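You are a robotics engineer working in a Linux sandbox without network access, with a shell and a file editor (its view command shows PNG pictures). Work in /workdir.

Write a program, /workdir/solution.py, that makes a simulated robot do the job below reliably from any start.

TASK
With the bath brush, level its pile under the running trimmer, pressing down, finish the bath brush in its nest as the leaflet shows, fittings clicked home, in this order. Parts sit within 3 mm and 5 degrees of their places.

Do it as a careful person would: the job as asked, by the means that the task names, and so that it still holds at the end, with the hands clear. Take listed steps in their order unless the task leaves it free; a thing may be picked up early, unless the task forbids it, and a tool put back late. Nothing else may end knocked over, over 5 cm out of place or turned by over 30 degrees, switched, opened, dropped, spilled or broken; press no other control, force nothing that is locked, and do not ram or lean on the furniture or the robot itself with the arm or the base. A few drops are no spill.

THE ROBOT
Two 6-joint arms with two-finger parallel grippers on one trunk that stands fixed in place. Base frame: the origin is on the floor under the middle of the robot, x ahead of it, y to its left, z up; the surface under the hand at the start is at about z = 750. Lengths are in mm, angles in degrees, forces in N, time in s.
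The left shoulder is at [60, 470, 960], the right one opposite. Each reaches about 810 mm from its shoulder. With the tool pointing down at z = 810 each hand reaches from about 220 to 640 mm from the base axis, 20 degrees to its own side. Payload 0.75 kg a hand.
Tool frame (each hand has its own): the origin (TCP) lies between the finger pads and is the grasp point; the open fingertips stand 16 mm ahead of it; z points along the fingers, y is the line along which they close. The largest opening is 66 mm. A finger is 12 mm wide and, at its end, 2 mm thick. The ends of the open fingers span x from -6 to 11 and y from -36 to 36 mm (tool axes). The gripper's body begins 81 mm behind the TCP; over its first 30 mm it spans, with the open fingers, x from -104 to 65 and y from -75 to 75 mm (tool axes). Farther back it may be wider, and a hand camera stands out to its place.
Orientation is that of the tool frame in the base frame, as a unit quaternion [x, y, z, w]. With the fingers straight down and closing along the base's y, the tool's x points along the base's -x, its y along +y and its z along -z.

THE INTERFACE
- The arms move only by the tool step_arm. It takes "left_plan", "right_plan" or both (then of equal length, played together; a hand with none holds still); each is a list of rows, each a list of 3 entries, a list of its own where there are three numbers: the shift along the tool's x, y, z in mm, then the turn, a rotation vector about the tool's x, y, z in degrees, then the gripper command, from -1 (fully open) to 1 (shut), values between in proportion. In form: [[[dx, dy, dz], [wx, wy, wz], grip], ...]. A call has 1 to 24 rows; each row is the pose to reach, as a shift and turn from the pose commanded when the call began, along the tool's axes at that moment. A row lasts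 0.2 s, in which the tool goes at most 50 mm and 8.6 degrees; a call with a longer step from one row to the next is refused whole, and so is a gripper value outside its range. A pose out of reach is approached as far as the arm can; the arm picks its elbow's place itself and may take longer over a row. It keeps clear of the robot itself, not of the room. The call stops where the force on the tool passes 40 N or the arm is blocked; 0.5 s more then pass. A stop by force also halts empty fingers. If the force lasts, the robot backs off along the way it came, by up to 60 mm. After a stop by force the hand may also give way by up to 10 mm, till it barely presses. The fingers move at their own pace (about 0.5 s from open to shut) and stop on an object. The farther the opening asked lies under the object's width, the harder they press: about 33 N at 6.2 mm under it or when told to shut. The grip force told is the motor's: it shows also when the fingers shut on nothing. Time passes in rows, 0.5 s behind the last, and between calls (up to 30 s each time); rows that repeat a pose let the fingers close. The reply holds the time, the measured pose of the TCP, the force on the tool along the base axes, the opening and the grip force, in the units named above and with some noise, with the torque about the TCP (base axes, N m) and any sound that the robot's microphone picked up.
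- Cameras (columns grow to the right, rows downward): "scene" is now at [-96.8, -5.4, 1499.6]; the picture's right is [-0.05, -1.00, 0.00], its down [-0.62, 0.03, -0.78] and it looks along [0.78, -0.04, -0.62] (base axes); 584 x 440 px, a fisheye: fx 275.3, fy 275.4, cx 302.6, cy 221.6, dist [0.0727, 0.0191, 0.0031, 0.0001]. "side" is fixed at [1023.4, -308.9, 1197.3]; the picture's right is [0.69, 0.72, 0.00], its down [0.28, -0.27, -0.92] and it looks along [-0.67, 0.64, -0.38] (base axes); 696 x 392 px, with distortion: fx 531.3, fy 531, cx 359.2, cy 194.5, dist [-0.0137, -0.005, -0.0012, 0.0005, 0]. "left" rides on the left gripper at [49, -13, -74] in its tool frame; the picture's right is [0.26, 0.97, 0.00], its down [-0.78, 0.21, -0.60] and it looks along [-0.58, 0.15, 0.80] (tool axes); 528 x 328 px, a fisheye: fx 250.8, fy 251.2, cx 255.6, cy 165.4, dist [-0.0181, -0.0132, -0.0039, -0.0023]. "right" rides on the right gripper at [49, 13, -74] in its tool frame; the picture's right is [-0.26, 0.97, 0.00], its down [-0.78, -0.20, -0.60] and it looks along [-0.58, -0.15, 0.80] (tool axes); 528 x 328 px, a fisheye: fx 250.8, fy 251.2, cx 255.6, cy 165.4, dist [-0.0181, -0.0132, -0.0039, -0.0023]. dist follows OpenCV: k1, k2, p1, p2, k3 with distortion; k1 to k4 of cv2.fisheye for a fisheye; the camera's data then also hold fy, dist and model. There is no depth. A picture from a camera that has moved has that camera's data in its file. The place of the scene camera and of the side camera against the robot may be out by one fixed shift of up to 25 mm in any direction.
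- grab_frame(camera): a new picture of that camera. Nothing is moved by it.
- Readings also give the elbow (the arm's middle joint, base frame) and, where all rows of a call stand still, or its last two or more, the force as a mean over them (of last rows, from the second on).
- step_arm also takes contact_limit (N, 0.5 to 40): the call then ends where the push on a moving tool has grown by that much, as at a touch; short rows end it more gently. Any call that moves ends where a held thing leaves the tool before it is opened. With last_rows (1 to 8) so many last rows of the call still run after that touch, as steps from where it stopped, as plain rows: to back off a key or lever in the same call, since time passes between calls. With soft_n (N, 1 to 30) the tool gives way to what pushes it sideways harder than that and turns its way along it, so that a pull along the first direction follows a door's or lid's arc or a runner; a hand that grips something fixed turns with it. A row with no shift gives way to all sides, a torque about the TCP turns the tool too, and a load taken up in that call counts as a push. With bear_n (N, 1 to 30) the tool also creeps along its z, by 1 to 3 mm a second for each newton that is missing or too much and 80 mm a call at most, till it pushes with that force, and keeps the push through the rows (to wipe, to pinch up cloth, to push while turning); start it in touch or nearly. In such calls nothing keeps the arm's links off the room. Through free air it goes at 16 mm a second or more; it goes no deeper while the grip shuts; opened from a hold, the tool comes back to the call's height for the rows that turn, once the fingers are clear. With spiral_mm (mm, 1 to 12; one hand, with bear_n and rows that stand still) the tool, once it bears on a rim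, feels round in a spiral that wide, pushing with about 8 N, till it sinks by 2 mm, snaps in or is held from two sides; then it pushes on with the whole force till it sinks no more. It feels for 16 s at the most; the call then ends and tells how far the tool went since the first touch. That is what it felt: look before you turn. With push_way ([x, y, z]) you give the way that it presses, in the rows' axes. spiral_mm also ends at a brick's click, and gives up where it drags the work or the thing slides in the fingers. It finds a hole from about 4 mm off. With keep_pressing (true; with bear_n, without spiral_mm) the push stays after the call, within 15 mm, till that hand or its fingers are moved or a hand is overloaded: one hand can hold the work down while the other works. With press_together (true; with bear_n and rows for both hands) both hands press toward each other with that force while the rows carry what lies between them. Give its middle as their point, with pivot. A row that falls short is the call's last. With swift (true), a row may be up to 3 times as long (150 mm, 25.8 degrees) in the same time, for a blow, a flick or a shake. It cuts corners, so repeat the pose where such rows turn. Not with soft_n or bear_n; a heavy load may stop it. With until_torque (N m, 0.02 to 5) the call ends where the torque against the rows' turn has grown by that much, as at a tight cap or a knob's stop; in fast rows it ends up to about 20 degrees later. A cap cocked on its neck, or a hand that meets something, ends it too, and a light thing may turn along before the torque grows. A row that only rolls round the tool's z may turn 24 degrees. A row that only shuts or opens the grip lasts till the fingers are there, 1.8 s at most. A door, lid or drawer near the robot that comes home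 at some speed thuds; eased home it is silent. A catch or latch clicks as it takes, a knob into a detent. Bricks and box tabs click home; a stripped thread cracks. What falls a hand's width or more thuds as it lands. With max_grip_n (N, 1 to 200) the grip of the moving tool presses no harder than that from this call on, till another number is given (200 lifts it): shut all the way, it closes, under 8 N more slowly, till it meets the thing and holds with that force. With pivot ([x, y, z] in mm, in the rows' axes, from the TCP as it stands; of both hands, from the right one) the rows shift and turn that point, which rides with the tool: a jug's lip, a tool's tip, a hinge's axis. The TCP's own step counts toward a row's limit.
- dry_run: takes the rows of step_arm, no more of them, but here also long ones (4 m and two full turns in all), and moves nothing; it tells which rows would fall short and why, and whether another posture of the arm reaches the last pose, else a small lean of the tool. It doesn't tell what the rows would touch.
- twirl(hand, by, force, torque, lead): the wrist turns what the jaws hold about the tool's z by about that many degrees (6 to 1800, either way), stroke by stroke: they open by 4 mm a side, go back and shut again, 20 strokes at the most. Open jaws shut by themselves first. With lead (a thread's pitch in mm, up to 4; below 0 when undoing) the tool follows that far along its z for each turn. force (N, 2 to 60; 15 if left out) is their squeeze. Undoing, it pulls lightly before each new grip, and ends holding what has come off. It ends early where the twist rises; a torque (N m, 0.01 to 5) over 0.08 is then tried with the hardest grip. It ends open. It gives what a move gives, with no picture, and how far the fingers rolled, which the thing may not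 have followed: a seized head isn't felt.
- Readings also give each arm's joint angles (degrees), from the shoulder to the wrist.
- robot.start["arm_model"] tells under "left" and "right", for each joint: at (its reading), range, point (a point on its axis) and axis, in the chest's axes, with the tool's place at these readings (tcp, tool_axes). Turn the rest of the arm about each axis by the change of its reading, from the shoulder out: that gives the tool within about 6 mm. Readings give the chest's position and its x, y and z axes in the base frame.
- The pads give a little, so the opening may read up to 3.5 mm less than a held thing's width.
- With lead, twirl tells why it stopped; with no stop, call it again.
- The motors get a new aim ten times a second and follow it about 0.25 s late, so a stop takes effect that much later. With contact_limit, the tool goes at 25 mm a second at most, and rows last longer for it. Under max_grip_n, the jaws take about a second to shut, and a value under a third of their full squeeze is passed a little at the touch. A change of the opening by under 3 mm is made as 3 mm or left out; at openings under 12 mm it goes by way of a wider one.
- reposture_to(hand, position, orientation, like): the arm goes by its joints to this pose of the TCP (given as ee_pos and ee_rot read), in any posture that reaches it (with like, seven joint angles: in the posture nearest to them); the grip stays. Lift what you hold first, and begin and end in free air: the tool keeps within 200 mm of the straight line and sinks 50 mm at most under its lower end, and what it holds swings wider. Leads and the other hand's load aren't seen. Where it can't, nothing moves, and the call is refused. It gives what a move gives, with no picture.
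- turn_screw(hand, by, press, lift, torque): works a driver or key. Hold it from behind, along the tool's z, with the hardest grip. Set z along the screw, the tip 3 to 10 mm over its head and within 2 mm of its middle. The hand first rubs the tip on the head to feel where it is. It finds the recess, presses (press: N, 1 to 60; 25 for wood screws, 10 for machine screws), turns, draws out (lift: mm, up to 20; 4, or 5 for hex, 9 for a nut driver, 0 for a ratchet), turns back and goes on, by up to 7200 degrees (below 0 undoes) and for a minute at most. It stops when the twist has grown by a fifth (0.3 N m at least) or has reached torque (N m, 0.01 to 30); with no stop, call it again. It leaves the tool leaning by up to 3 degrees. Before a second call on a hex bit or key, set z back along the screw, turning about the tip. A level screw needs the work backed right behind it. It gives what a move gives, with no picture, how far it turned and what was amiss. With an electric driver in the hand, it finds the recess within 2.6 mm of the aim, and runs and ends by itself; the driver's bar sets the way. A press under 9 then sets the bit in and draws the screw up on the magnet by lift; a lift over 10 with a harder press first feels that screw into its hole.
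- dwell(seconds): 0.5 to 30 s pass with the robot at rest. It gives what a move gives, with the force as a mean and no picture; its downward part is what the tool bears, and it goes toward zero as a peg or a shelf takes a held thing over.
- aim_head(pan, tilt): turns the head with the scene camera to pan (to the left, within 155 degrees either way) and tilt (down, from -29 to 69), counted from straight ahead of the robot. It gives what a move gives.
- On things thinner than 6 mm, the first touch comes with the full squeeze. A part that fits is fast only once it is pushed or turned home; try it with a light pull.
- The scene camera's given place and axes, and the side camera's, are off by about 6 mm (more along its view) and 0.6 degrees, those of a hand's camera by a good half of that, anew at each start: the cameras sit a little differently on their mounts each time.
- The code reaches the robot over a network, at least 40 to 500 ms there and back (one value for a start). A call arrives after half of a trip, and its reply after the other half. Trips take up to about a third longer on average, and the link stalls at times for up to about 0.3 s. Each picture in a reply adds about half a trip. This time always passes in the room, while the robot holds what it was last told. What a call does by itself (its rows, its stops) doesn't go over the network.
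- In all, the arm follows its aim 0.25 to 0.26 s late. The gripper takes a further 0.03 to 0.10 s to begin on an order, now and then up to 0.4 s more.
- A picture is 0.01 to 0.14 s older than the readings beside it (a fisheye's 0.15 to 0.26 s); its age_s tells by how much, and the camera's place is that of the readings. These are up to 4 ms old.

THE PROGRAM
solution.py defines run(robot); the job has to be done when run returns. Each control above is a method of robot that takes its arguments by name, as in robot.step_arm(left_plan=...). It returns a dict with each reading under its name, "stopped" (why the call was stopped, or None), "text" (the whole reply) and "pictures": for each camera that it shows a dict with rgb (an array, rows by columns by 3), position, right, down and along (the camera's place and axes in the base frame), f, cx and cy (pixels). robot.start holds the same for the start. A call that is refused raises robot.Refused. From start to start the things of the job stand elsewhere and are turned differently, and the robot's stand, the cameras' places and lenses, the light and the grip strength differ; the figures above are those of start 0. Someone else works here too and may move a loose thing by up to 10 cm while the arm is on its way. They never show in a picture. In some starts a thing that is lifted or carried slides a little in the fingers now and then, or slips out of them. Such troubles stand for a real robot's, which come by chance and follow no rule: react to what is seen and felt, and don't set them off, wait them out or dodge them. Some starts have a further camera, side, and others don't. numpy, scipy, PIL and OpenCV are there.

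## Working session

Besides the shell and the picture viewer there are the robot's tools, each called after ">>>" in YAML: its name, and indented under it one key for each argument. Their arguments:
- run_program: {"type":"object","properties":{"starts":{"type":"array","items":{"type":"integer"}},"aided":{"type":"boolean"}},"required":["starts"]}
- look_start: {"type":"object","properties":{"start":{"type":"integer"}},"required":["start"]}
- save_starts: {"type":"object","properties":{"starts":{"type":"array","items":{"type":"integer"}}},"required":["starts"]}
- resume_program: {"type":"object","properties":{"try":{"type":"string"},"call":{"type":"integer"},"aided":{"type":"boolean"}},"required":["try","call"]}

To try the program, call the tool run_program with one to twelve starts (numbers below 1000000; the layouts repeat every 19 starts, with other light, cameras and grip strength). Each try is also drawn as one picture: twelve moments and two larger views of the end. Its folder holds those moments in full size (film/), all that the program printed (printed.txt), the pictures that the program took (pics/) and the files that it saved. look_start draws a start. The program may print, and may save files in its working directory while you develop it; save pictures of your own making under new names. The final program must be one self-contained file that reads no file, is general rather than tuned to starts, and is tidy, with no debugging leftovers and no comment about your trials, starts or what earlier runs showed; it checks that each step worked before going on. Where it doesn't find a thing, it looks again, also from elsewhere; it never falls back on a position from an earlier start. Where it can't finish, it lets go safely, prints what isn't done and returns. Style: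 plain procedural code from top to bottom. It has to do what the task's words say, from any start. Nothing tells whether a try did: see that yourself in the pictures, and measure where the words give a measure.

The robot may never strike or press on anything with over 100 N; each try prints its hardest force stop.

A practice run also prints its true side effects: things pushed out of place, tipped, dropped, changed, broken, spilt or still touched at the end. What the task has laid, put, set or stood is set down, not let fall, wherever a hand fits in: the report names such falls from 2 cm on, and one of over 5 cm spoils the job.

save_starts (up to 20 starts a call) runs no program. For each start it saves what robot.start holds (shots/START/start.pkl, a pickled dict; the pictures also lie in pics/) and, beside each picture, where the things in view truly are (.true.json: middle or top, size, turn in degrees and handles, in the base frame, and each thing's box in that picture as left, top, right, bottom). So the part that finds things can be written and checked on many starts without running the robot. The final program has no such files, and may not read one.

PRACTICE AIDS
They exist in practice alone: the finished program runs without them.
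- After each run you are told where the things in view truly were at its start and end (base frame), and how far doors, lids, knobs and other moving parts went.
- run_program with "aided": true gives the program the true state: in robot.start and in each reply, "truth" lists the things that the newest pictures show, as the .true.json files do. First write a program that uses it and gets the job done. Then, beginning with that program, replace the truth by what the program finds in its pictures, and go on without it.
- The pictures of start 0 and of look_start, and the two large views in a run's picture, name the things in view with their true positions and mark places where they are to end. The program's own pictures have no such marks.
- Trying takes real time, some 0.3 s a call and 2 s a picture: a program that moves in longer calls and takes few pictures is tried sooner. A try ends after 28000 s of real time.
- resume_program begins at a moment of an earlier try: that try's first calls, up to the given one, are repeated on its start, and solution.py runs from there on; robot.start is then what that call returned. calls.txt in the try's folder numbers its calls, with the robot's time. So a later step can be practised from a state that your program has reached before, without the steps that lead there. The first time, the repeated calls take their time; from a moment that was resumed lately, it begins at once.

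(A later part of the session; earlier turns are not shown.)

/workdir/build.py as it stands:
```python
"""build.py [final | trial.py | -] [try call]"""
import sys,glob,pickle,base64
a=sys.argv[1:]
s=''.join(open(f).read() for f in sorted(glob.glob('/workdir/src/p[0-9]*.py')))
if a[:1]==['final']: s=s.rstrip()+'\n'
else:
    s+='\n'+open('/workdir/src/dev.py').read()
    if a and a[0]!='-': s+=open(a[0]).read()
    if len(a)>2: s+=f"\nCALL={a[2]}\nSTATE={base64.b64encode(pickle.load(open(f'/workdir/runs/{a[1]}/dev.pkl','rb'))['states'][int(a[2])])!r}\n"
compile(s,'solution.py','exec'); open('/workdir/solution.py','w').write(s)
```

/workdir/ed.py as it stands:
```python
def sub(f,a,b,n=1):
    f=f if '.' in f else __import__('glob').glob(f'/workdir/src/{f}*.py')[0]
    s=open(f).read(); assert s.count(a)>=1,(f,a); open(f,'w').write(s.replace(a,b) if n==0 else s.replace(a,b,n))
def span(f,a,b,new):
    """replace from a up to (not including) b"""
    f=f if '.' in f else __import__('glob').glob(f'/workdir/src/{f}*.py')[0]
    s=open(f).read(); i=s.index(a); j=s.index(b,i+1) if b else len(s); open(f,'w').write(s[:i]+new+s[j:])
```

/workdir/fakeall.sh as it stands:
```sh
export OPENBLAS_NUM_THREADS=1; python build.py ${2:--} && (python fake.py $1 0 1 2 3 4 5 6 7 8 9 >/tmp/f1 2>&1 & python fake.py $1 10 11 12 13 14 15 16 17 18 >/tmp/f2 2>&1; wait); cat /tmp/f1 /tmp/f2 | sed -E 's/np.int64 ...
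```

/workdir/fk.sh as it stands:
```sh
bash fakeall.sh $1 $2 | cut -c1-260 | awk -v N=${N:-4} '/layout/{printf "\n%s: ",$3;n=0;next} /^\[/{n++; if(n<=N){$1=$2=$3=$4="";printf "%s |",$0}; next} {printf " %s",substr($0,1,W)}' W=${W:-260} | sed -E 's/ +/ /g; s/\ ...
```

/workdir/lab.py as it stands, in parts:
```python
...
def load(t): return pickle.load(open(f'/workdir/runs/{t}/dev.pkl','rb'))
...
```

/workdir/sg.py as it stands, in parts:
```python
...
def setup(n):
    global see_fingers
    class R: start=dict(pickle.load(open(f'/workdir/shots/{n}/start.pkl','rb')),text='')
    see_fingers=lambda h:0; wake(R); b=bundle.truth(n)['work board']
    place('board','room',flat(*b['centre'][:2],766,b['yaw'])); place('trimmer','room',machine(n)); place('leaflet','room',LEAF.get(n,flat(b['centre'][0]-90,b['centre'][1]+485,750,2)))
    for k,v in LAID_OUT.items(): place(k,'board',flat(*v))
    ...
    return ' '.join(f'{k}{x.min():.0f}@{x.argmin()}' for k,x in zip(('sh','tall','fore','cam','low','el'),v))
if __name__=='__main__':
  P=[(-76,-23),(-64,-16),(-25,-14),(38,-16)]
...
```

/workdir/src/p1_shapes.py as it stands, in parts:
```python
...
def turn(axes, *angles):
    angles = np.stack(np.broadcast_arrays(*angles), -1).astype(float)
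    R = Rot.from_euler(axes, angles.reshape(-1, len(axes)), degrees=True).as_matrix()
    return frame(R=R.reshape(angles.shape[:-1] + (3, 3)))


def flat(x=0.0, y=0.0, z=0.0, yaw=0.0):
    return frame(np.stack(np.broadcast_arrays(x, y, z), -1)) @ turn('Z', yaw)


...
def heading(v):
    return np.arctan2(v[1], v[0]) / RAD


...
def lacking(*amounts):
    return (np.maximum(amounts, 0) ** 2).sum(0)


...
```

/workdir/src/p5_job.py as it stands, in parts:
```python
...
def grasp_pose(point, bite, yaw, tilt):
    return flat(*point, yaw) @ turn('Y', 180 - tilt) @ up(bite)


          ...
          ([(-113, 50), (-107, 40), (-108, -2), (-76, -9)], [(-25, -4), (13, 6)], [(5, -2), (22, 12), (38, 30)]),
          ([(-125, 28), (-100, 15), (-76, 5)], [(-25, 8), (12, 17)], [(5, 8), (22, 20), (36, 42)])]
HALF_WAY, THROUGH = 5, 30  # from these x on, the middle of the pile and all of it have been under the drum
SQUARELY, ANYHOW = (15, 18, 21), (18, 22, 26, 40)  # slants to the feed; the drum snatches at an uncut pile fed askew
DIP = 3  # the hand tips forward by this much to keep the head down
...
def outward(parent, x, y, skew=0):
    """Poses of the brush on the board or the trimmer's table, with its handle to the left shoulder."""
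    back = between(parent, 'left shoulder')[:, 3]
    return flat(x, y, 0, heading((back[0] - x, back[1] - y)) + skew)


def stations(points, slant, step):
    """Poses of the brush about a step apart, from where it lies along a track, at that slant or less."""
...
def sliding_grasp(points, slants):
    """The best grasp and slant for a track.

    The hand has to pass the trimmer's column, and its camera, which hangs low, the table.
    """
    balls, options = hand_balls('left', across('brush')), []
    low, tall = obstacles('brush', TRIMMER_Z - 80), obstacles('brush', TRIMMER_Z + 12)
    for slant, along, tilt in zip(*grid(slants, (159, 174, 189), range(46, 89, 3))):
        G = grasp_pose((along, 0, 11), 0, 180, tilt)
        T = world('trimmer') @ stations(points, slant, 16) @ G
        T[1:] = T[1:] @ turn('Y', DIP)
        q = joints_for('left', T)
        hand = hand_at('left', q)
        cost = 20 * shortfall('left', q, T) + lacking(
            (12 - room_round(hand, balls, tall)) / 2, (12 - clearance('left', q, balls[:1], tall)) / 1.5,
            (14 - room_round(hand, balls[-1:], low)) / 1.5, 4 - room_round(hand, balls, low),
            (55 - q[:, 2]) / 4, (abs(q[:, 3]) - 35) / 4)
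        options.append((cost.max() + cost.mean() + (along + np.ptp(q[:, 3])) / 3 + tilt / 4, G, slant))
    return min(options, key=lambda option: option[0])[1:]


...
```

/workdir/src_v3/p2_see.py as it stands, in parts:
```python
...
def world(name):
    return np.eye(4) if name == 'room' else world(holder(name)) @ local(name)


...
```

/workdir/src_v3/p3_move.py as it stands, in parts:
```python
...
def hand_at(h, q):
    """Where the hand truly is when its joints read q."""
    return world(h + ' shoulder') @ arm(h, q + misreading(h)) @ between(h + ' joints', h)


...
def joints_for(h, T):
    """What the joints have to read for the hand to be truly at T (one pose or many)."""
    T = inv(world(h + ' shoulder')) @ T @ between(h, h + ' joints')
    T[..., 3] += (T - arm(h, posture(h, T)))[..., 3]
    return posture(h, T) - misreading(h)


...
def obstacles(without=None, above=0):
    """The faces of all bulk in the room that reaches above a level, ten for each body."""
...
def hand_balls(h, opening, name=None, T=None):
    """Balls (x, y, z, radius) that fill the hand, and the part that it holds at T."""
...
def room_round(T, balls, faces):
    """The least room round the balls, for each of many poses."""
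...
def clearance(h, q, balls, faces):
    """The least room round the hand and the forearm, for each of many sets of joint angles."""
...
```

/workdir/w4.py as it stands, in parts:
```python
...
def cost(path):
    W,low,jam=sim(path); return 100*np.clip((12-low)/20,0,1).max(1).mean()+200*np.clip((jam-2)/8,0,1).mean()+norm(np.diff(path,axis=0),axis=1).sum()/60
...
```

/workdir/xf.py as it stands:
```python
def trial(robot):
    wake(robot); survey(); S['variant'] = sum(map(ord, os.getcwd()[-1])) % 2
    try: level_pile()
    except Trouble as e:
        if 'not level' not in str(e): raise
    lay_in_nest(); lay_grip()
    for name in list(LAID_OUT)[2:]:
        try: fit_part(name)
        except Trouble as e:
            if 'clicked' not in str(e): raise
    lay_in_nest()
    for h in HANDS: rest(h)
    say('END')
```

```bash
cd /workdir; cat > s4.py <<'EOF'
import sys
src=open('sg.py').read().split("if __name__")[0]; exec(src)
np.set_printoptions(precision=0,suppress=True,linewidth=220)
n=int(sys.argv[1]); setup(n); low,tall=obstacles('brush',910),obstacles('brush',1002); h='left'; balls=hand_balls(h,34)
for y in eval(sys.argv[2]):
    out=[]
    for sl in (18,20,22,24,26,40):
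      for tilt in range(68,88,2):
        G=grasp_pose((190,0,11),0,180,tilt); B=outward('trimmer',35.,y); B=flat(35,y,0,max(heading(B[:,0]),180-sl))
        T=(world('trimmer')@B@G)[None]; q=joints_for(h,T); H=hand_at(h,q); A=(inv(world('trimmer'))@H@inv(G))[0]
        v=np.array([A[0,3],A[1,3],180-heading(A[:,0]),room_round(H,balls,tall)[0],clearance(h,q,balls[:1]*(0,0,1,0),tall)[0],room_round(H,balls[-1:],low)[0],room_round(H,balls[:-1],low)[0],q[0,2],q[0,3]])
        out.append((lacking(35-v[0],(8-v[3])/2,(8-v[4])/1.5,(10-v[5])/1.5,3-v[6]),sl,tilt,v))
    out.sort(key=lambda o:o[0]); print(y,' | '.join(f'c{o[0]:.0f} s{o[1]} t{o[2]} {o[3].round().astype(int).tolist()}'.replace(', ',' ') for o in out[:3]))
EOF
echo "x y slant tall fore cam low el q4"; python s4.py 5 "(28,34,40,46,52,58)"; python s4.py 7 "(-16,4,18,24,30)"; python s4.py 17 "(-20,-10,4)"
```

```text
x y slant tall fore cam low el q4
28 c136 s20 t84 [25 31 21 14 1 17 1 19 -48] | c139 s20 t82 [24 33 20 13 3 19 1 19 -44] | c146 s20 t86 [24 29 21 14 -1 17 1 19 -51]
34 c94 s20 t82 [26 37 20 13 2 20 3 19 -42] | c101 s20 t84 [27 36 21 13 -1 18 1 19 -46] | c108 s18 t86 [26 37 18 15 2 16 1 19 -61]
40 c70 s18 t84 [28 43 18 14 2 17 1 19 -55] | c73 s18 t82 [27 44 18 13 5 20 2 19 -50] | c74 s18 t86 [28 41 19 14 1 16 1 19 -59]
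46 c43 s18 t82 [29 48 18 13 3 20 3 19 -49] | c47 s18 t84 [30 47 18 13 1 18 2 19 -53] | c55 s18 t86 [31 45 19 12 -1 17 2 19 -58]
52 c30 s18 t82 [32 53 18 12 1 20 3 19 -47] | c41 s18 t84 [33 51 18 11 -1 18 3 19 -52] | c41 s20 t78 [31 54 20 8 1 27 5 19 -30]
58 c15 s26 t80 [35 58 26 4 3 24 4 26 0] | c15 s40 t80 [35 58 26 4 3 24 4 26 0] | c17 s24 t80 [34 56 25 4 3 24 4 26 -11]
-16 c105 s24 t80 [27 -13 24 12 2 23 -2 19 -17] | c110 s22 t82 [27 -14 23 13 6 20 -3 19 -31] | c112 s26 t78 [26 -11 26 7 1 26 1 19 -5]
4 c17 s22 t78 [32 5 22 9 4 27 1 19 -20] | c25 s20 t80 [32 4 20 11 5 24 -1 19 -33] | c25 s20 t78 [30 6 20 9 8 27 1 19 -30]
18 c1 s20 t78 [35 17 20 9 9 28 2 22 -28] | c2 s20 t76 [34 18 20 7 8 31 4 19 -23] | c2 s18 t78 [34 18 18 9 9 27 2 19 -35]
24 c0 s20 t76 [35 24 20 7 9 31 5 22 -24] | c0 s20 t78 [34 23 20 8 10 28 3 27 -29] | c1 s18 t76 [34 24 18 7 10 31 4 19 -30]
30 c0 s18 t78 [34 29 18 8 11 28 3 27 -38] | c0 s18 t76 [35 30 18 7 11 31 5 23 -31] | c1 s20 t76 [35 29 20 7 15 31 5 27 -24]
-20 c4 s24 t78 [35 -21 24 5 8 21 2 26 -39] | c6 s24 t80 [34 -22 25 5 10 21 2 29 -45] | c9 s24 t82 [32 -25 25 6 12 20 4 30 -49]
-10 c0 s22 t76 [35 -10 22 8 11 24 4 26 -41] | c0 s22 t78 [35 -11 22 8 14 24 2 30 -48] | c2 s22 t80 [34 -12 22 8 15 23 2 32 -55]
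4 c0 s18 t76 [35 4 18 9 13 24 4 27 -51] | c0 s20 t78 [35 3 20 8 22 28 3 34 -57] | c0 s20 t76 [35 4 20 7 22 30 5 32 -50]
```

```bash
cd /workdir; cat > /tmp/e.py <<'EOF'
from ed import *
span('p5',"            (12 - room_round(hand, balls, tall)) / 2,","        options.append((cost.max()","""            11 - room_round(hand, balls, tall), 11 - clearance('left', q, balls[:1], tall),
            (14 - room_round(hand, balls[-1:], low)) / 1.2, 1.3 * (5 - room_round(hand, balls, low)),
            (50 - q[:, 2]) / 5, (abs(q[:, 3]) - 35) / 4)
""")
sub('p5',"[(5, 8), (22, 20), (36, 42)]","[(5, 8), (22, 28), (37, 56)]")
sub('p5',"(159, 174, 189), range(46, 89, 3)","(160, 175, 190), range(46, 89, 3)")
sub('p5',"(18, 22, 26, 40)","(17, 20, 23, 40)")
EOF
PYTHONPATH=. python /tmp/e.py; N=3 bash fk.sh sliding_grasp xf.py | sed "s/, / /g; s/'//g; s/level_pile.stroke.//g" | grep -E '^(0|1|2|3|5|6|7|9|11|17):';  python w4.py "[(-125,28,40),(-100,15,40),(-76,5,40),(-50,6,22),(-25,8,20),(12,17,20),(-25,8,20),(-76,5,20),(-50,6,40),(5,8,40),(22,28,40),(37,56,40)]"
```

```text
0: -76 -20 160.0 49 40 [[78 68 58 50] [0 0 0 0]] | 13 -4 175.0 67 21 [[79 73 66 57 45] [0 1 0 0 0]] | 38 -16 190.0 70 20 [[86 79 69 58 42] [0 0 0 0 0]] | cpu 16.9 clock 558 room []
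1: -76 -20 160.0 46 40 [[87 79 71 67] [0 0 0 0]] | 13 -4 175.0 52 18 [[80 73 65 58 49] [0 -20 -22 -18 -16]] | 38 -16 190.0 55 17 [[87 78 69 60 46] [0 -32 -28 -23 -19]] | cpu 16.5 clock 573 room []
2: -76 -20 160.0 55 40 [[75 67 57 51] [0 0 0 0]] | 13 -4 190.0 64 21 [[75 68 60 52 41] [0 -32 -33 -26 -20]] | 38 -16 190.0 70 20 [[80 70 60 49 28] [0 -59 -50 -38 -25]] | cpu 17.7 clock 599 room []
3: -76 -20 160.0 46 40 [[74 65 54 47] [0 0 0 0]] | 13 -4 190.0 58 21 [[77 71 64 56 45] [0 -17 -17 -14 -10]] | 38 -16 190.0 64 20 [[83 74 65 54 38] [0 -37 -29 -21 -15]] | cpu 17.1 clock 574 room []
5: -76 5 160.0 73 40 [[72 61 48] [0 0 0]] | 12 17 190.0 79 21 [[67 49 37 19] [0 -65 -50 -32]] | 37 56 190.0 85 40 [[70 61 49 33 27 26] [0 0 0 0 0 0]] | cpu 18.1 clock 588 room [86 -2 l fore 23 slide 87 -2 l fore 23 slide 83 -1 l fore 23 slide]
6: -76 -20 160.0 61 40 [[77 68 57 50] [0 0 0 0]] | 13 -4 190.0 67 21 [[71 64 56 45 29] [0 -21 -21 -14 -9]] | 38 -16 190.0 79 23 [[80 73 62 49 26] [0 19 4 -7 -7]] | cpu 18.2 clock 584 room [79 2 l hand 16 slide 80 3 l hand 16 slide]
7: -76 -9 160.0 64 40 [[72 66 59 45] [0 0 0 0]] | 13 6 190.0 73 21 [[69 59 50 40 24] [0 -38 -40 -29 -19]] | 38 30 190.0 85 40 [[77 69 60 49 41 35] [0 -1 0 0 0 0]] | cpu 17.4 clock 568 room [82 3 l hand 16 slide]
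9: -76 -20 160.0 46 40 [[94 87 79 75] [0 0 0 0]] | 13 -4 160.0 49 15 [[79 72 64 56 46] [0 -16 -18 -15 -13]] | 38 -16 190.0 52 17 [[91 83 75 66 54] [0 -23 -20 -16 -13]] | cpu 16.9 clock 558 room []
11: -76 -20 160.0 55 40 [[78 69 58 51] [0 0 0 0]] | 13 -4 190.0 64 21 [[75 69 61 52 39] [0 -8 -7 -3 -1]] | 38 -16 190.0 76 23 [[84 77 68 56 39] [0 1 0 0 0]] | cpu 16.6 clock 565 room []
17: -76 -20 160.0 61 40 [[72 63 53 47] [0 0 0 0]] | 13 -4 190.0 70 21 [[71 62 53 44 30] [0 -50 -49 -40 -30]] | 38 -16 190.0 85 40 [[81 75 65 54 37] [0 0 0 0 0]] | cpu 17.4 clock 582 room [80 0 l hand 13 slide 81 0 l hand 16 slide 82 0 l hand 13 slide]
[[-125, 28, 40], [-100, 15, 40], [-76, 5, 40], [-50, 6, 22], [-25, 8, 20], [12, 17, 20], [-25, 8, 20], [-76, 5, 20], [-50, 6, 40], [5, 8, 40], [22, 28, 40], [37, 56, 40]] 137.7 
 drop [0 0 0 0 0 0 0 0 0 0 2 0 0 0 5 6 0 0 0] 
 jam  [8 8 6 0 7 2 7 3 7 3 8 7 0 4 8 8 7 3 5]
```

```bash
cd /workdir; cat > /tmp/z.py <<'EOF'
import pickle,glob,numpy as np
seen=set()
for f in sorted(glob.glob('runs/*/dev.pkl')):
    try: d=pickle.load(open(f,'rb'))
    except Exception: continue
    last={}; out=[]
    for e in d.get('log',[]):
        if e[1]=='drive' or not isinstance(e[-1],dict) or 'truth' not in e[-1]: continue
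        r=e[-1]; names=[t['name'] for t in r['truth']]
        if 'left_ee_pos' in r: H=np.array([r['left_ee_pos'],r['right_ee_pos']])
        seen.add(f.split('start')[1][:-8])
        for t in r['truth']:
            if 'centre' not in t or any(k in t['name'] for k in ('wad','rough','rivet','clump')): continue
            c=np.array(t['centre']); n=t['name']; near=np.linalg.norm(H-c,axis=1).min()
            if n in last and np.linalg.norm(c-last[n][0])>6 and last[n][1]>(60 if n!='work board' else 0): out.append((e[0],n,(c-last[n][0]).tolist(),round(near)))
            last[n]=(c,min(near,last.get(n,(0,999))[1]))
    if out: print(f,out[:3])
print(len(seen))
EOF
python /tmp/z.py
```

```text
runs/016_start11/dev.pkl [(1, 'trimmed brush', [-1.0, -1.0, -34.0], 550), (2, 'trimmed brush', [1.0, 1.0, 34.0], 332), (2, 'trimmed brush', [-1.0, -1.0, -34.0], 345)]
runs/017_start104/dev.pkl [(1, 'trimmed brush', [-1.0, -1.0, -34.0], 540), (2, 'trimmed brush', [1.0, 1.0, 34.0], 243), (2, 'trimmed brush', [-1.0, -1.0, -34.0], 262)]
runs/017_start108/dev.pkl [(1, 'trimmed brush', [-1.0, -1.0, -34.0], 546), (2, 'trimmed brush', [1.0, 1.0, 34.0], 255), (2, 'trimmed brush', [-1.0, -1.0, -34.0], 273)]
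runs/020_start2/dev.pkl [(51, 'trimmed brush', [-1.0, -1.0, -34.0], 282), (52, 'trimmed brush', [1.0, 1.0, 34.0], 257), (52, 'trimmed brush', [-1.0, -1.0, -34.0], 282)]
runs/020_start5/dev.pkl [(51, 'trimmed brush', [-1.0, -1.0, -34.0], 280), (52, 'trimmed brush', [1.0, 1.0, 34.0], 242), (52, 'trimmed brush', [-1.0, -1.0, -34.0], 267)]
runs/021_start2/dev.pkl [(83, 'bath brush', [7.0, 2.0, 0.0], 126), (86, 'bath brush', [7.0, 0.0, 0.0], 126)]
runs/024_start2/dev.pkl [(105, 'bath brush', [-2.0, -8.0, -1.0], 108), (107, 'bath brush', [8.0, 13.0, -1.0], 107), (108, 'bath brush', [-9.0, -11.0, 0.0], 99)]
runs/025_start2/dev.pkl [(78, 'bath brush', [16.0, -7.0, 0.0], 125)]
runs/026_start2/dev.pkl [(78, 'bath brush', [16.0, -7.0, 0.0], 125), (79, 'bath brush', [18.0, 4.0, 0.0], 125), (84, 'bath brush', [-28.0, -10.0, 0.0], 113)]
runs/028_start2/dev.pkl [(82, 'bath brush', [-6.0, -4.0, 0.0], 119), (83, 'bath brush', [12.0, -4.0, 5.0], 119), (85, 'bath brush', [-19.0, 15.0, -2.0], 114)]
runs/029_start2/dev.pkl [(90, 'bath brush', [-19.0, -30.0, 0.0], 130), (91, 'bath brush', [5.0, -6.0, 0.0], 129), (100, 'bath brush', [5.0, -4.0, 0.0], 131)]
runs/031_start2/dev.pkl [(84, 'bath brush', [6.0, -5.0, 0.0], 131), (88, 'bath brush', [5.0, -7.0, 0.0], 131), (90, 'bath brush', [3.0, -6.0, 0.0], 130)]
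runs/033_start2/dev.pkl [(91, 'bath brush', [16.0, -16.0, 0.0], 120), (93, 'bath brush', [-21.0, 17.0, 0.0], 121), (95, 'bath brush', [26.0, -10.0, 0.0], 120)]
runs/034_start2/dev.pkl [(144, 'bath brush', [-54.0, 27.0, 0.0], 109)]
runs/035_start2/dev.pkl [(86, 'bath brush', [-5.0, 5.0, 0.0], 125), (87, 'bath brush', [6.0, -6.0, 0.0], 124), (89, 'bath brush', [2.0, -11.0, 0.0], 125)]
runs/036_start2/dev.pkl [(87, 'bath brush', [-14.0, 8.0, 0.0], 126), (88, 'bath brush', [25.0, -27.0, 0.0], 110)]
runs/039_start205/dev.pkl [(169, 'trimmed brush', [-1.0, -1.0, -34.0], 284), (169, 'trimmed brush', [1.0, 1.0, 34.0], 286), (170, 'trimmed brush', [-1.0, -1.0, -34.0], 284)]
runs/039_start208/dev.pkl [(1, 'trimmed brush', [-1.0, -1.0, -34.0], 348), (2, 'trimmed brush', [1.0, 1.0, 34.0], 334), (2, 'trimmed brush', [-1.0, -1.0, -34.0], 348)]
runs/041_start208/dev.pkl [(1, 'trimmed brush', [-1.0, -1.0, -34.0], 348), (2, 'trimmed brush', [1.0, 1.0, 34.0], 334), (2, 'trimmed brush', [-1.0, -1.0, -34.0], 348)]
runs/042_start208/dev.pkl [(1, 'trimmed brush', [-1.0, -1.0, -34.0], 348), (2, 'trimmed brush', [1.0, 1.0, 34.0], 334), (2, 'trimmed brush', [-1.0, -1.0, -34.0], 348)]
runs/043_start228/dev.pkl [(52, 'trimmed brush', [-1.0, -1.0, -34.0], 282), (53, 'trimmed brush', [1.0, 1.0, 34.0], 261), (53, 'trimmed brush', [-1.0, -1.0, -34.0], 282)]
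runs/043_start231/dev.pkl [(51, 'trimmed brush', [-1.0, -1.0, -34.0], 260), (52, 'trimmed brush', [1.0, 1.0, 34.0], 236), (52, 'trimmed brush', [-1.0, -1.0, -34.0], 260)]
runs/043_start233/dev.pkl [(54, 'trimmed brush', [-1.0, -1.0, -34.0], 246), (54, 'trimmed brush', [1.0, -2.0, -34.0], 273), (55, 'trimmed brush', [0.0, 3.0, 68.0], 221)]
runs/043_start234/dev.pkl [(51, 'trimmed brush', [-1.0, -1.0, -34.0], 256), (52, 'trimmed brush', [1.0, 1.0, 34.0], 233), (52, 'trimmed brush', [-1.0, -1.0, -34.0], 256)]
runs/043_start235/dev.pkl [(51, 'trimmed brush', [-1.0, -1.0, -34.0], 270), (52, 'trimmed brush', [1.0, 1.0, 34.0], 235), (52, 'trimmed brush', [-1.0, -1.0, -34.0], 260)]
runs/043_start236/dev.pkl [(51, 'trimmed brush', [-1.0, -1.0, -34.0], 254), (52, 'trimmed brush', [1.0, 1.0, 34.0], 229), (52, 'trimmed brush', [-1.0, -1.0, -34.0], 254)]
runs/043_start237/dev.pkl [(51, 'trimmed brush', [-1.0, -1.0, -34.0], 268), (52, 'trimmed brush', [1.0, 1.0, 34.0], 245), (52, 'trimmed brush', [-1.0, -1.0, -34.0], 268)]
runs/043_start238/dev.pkl [(52, 'trimmed brush', [-1.0, -1.0, -34.0], 270), (53, 'trimmed brush', [1.0, 1.0, 34.0], 230), (53, 'trimmed brush', [-1.0, -1.0, -34.0], 253)]
runs/043_start239/dev.pkl [(51, 'trimmed brush', [-1.0, -1.0, -34.0], 283), (52, 'trimmed brush', [1.0, 1.0, 34.0], 261), (52, 'trimmed brush', [-1.0, -1.0, -34.0], 283)]
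runs/043_start240/dev.pkl [(51, 'trimmed brush', [-1.0, -1.0, -34.0], 253), (52, 'trimmed brush', [1.0, 1.0, 34.0], 229), (52, 'trimmed brush', [-1.0, -1.0, -34.0], 253)]
runs/043_start242/dev.pkl [(53, 'trimmed brush', [-1.0, -1.0, -34.0], 255), (53, 'trimmed brush', [1.0, -2.0, -34.0], 281), (54, 'trimmed brush', [0.0, 3.0, 68.0], 230)]
runs/043_start245/dev.pkl [(53, 'trimmed brush', [-1.0, -1.0, -34.0], 257), (53, 'trimmed brush', [1.0, -2.0, -34.0], 287), (54, 'trimmed brush', [0.0, 3.0, 68.0], 196)]
runs/044_start234/dev.pkl [(51, 'trimmed brush', [-1.0, -1.0, -34.0], 256), (52, 'trimmed brush', [1.0, 1.0, 34.0], 233), (52, 'trimmed brush', [-1.0, -1.0, -34.0], 256)]
runs/044_start236/dev.pkl [(52, 'trimmed brush', [-1.0, -1.0, -34.0], 255), (53, 'trimmed brush', [1.0, 1.0, 34.0], 231), (53, 'trimmed brush', [-1.0, -1.0, -34.0], 255)]
runs/044_start237/dev.pkl [(51, 'trimmed brush', [-1.0, -1.0, -34.0], 268), (52, 'trimmed brush', [1.0, 1.0, 34.0], 244), (52, 'trimmed brush', [-1.0, -1.0, -34.0], 268)]
runs/044_start9/dev.pkl [(51, 'trimmed brush', [-1.0, -1.0, -34.0], 262), (52, 'trimmed brush', [1.0, 1.0, 34.0], 238), (52, 'trimmed brush', [-1.0, -1.0, -34.0], 262)]
runs/045_start248/dev.pkl [(1, 'trimmed brush', [-1.0, -1.0, -34.0], 288), (2, 'trimmed brush', [1.0, 1.0, 34.0], 276), (2, 'trimmed brush', [-1.0, -1.0, -34.0], 288)]
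runs/045_start252/dev.pkl [(52, 'trimmed brush', [-1.0, -1.0, -34.0], 246), (52, 'trimmed brush', [1.0, -2.0, -34.0], 272), (53, 'trimmed brush', [0.0, 3.0, 68.0], 221)]
runs/045_start253/dev.pkl [(51, 'trimmed brush', [-1.0, -1.0, -34.0], 258), (52, 'trimmed brush', [1.0, 1.0, 34.0], 235), (52, 'trimmed brush', [-1.0, -1.0, -34.0], 258)]
runs/045_start257/dev.pkl [(54, 'trimmed brush', [-1.0, -1.0, -34.0], 258), (55, 'trimmed brush', [1.0, 1.0, 34.0], 235), (55, 'trimmed brush', [-1.0, -1.0, -34.0], 258)]
runs/045_start261/dev.pkl [(52, 'trimmed brush', [-1.0, -1.0, -34.0], 296), (53, 'trimmed brush', [1.0, 1.0, 34.0], 275), (53, 'trimmed brush', [-1.0, -1.0, -34.0], 296)]
runs/045_start264/dev.pkl [(51, 'trimmed brush', [-1.0, -1.0, -34.0], 263), (52, 'trimmed brush', [1.0, 1.0, 34.0], 240), (52, 'trimmed brush', [-1.0, -1.0, -34.0], 263)]
runs/046_start253/dev.pkl [(98, 'bath brush', [16.0, -2.0, 0.0], 125), (99, 'bath brush', [13.0, -4.0, 0.0], 126), (100, 'bath brush', [6.0, -1.0, 0.0], 126)]
runs/047_start253/dev.pkl [(94, 'bath brush', [15.0, -1.0, 0.0], 125), (95, 'bath brush', [14.0, -4.0, 0.0], 126), (96, 'bath brush', [11.0, -2.0, 0.0], 125)]
runs/049_start253/dev.pkl [(94, 'bath brush', [7.0, 0.0, 0.0], 125), (95, 'bath brush', [11.0, 0.0, 0.0], 125), (96, 'bath brush', [11.0, -3.0, 0.0], 125)]
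runs/050_start253/dev.pkl [(94, 'bath brush', [7.0, 1.0, 0.0], 125), (95, 'bath brush', [11.0, -2.0, 0.0], 126), (96, 'bath brush', [11.0, -3.0, 0.0], 125)]
runs/052_start253/dev.pkl [(95, 'bath brush', [6.0, 2.0, 0.0], 125), (96, 'bath brush', [10.0, 3.0, 0.0], 126), (97, 'bath brush', [10.0, 0.0, 0.0], 126)]
runs/053_start253/dev.pkl [(97, 'bath brush', [-18.0, -60.0, 2.0], 126), (98, 'bath brush', [-9.0, -19.0, 0.0], 125), (99, 'bath brush', [2.0, 6.0, -1.0], 125)]
57
```

```bash
cd /workdir; cat > /tmp/e.py <<'EOF'
from ed import *
sub('p5',"stations(points, slant, 16) @ G","stations(points, slant, 10) @ G")
sub('p5',"T[1:] = T[1:] @ turn('Y', DIP)","T[1:] = T[1:] @ turn('Y', DIP + 1)")
EOF
PYTHONPATH=. python /tmp/e.py; python build.py xf.py
```

```text
(no output)
```

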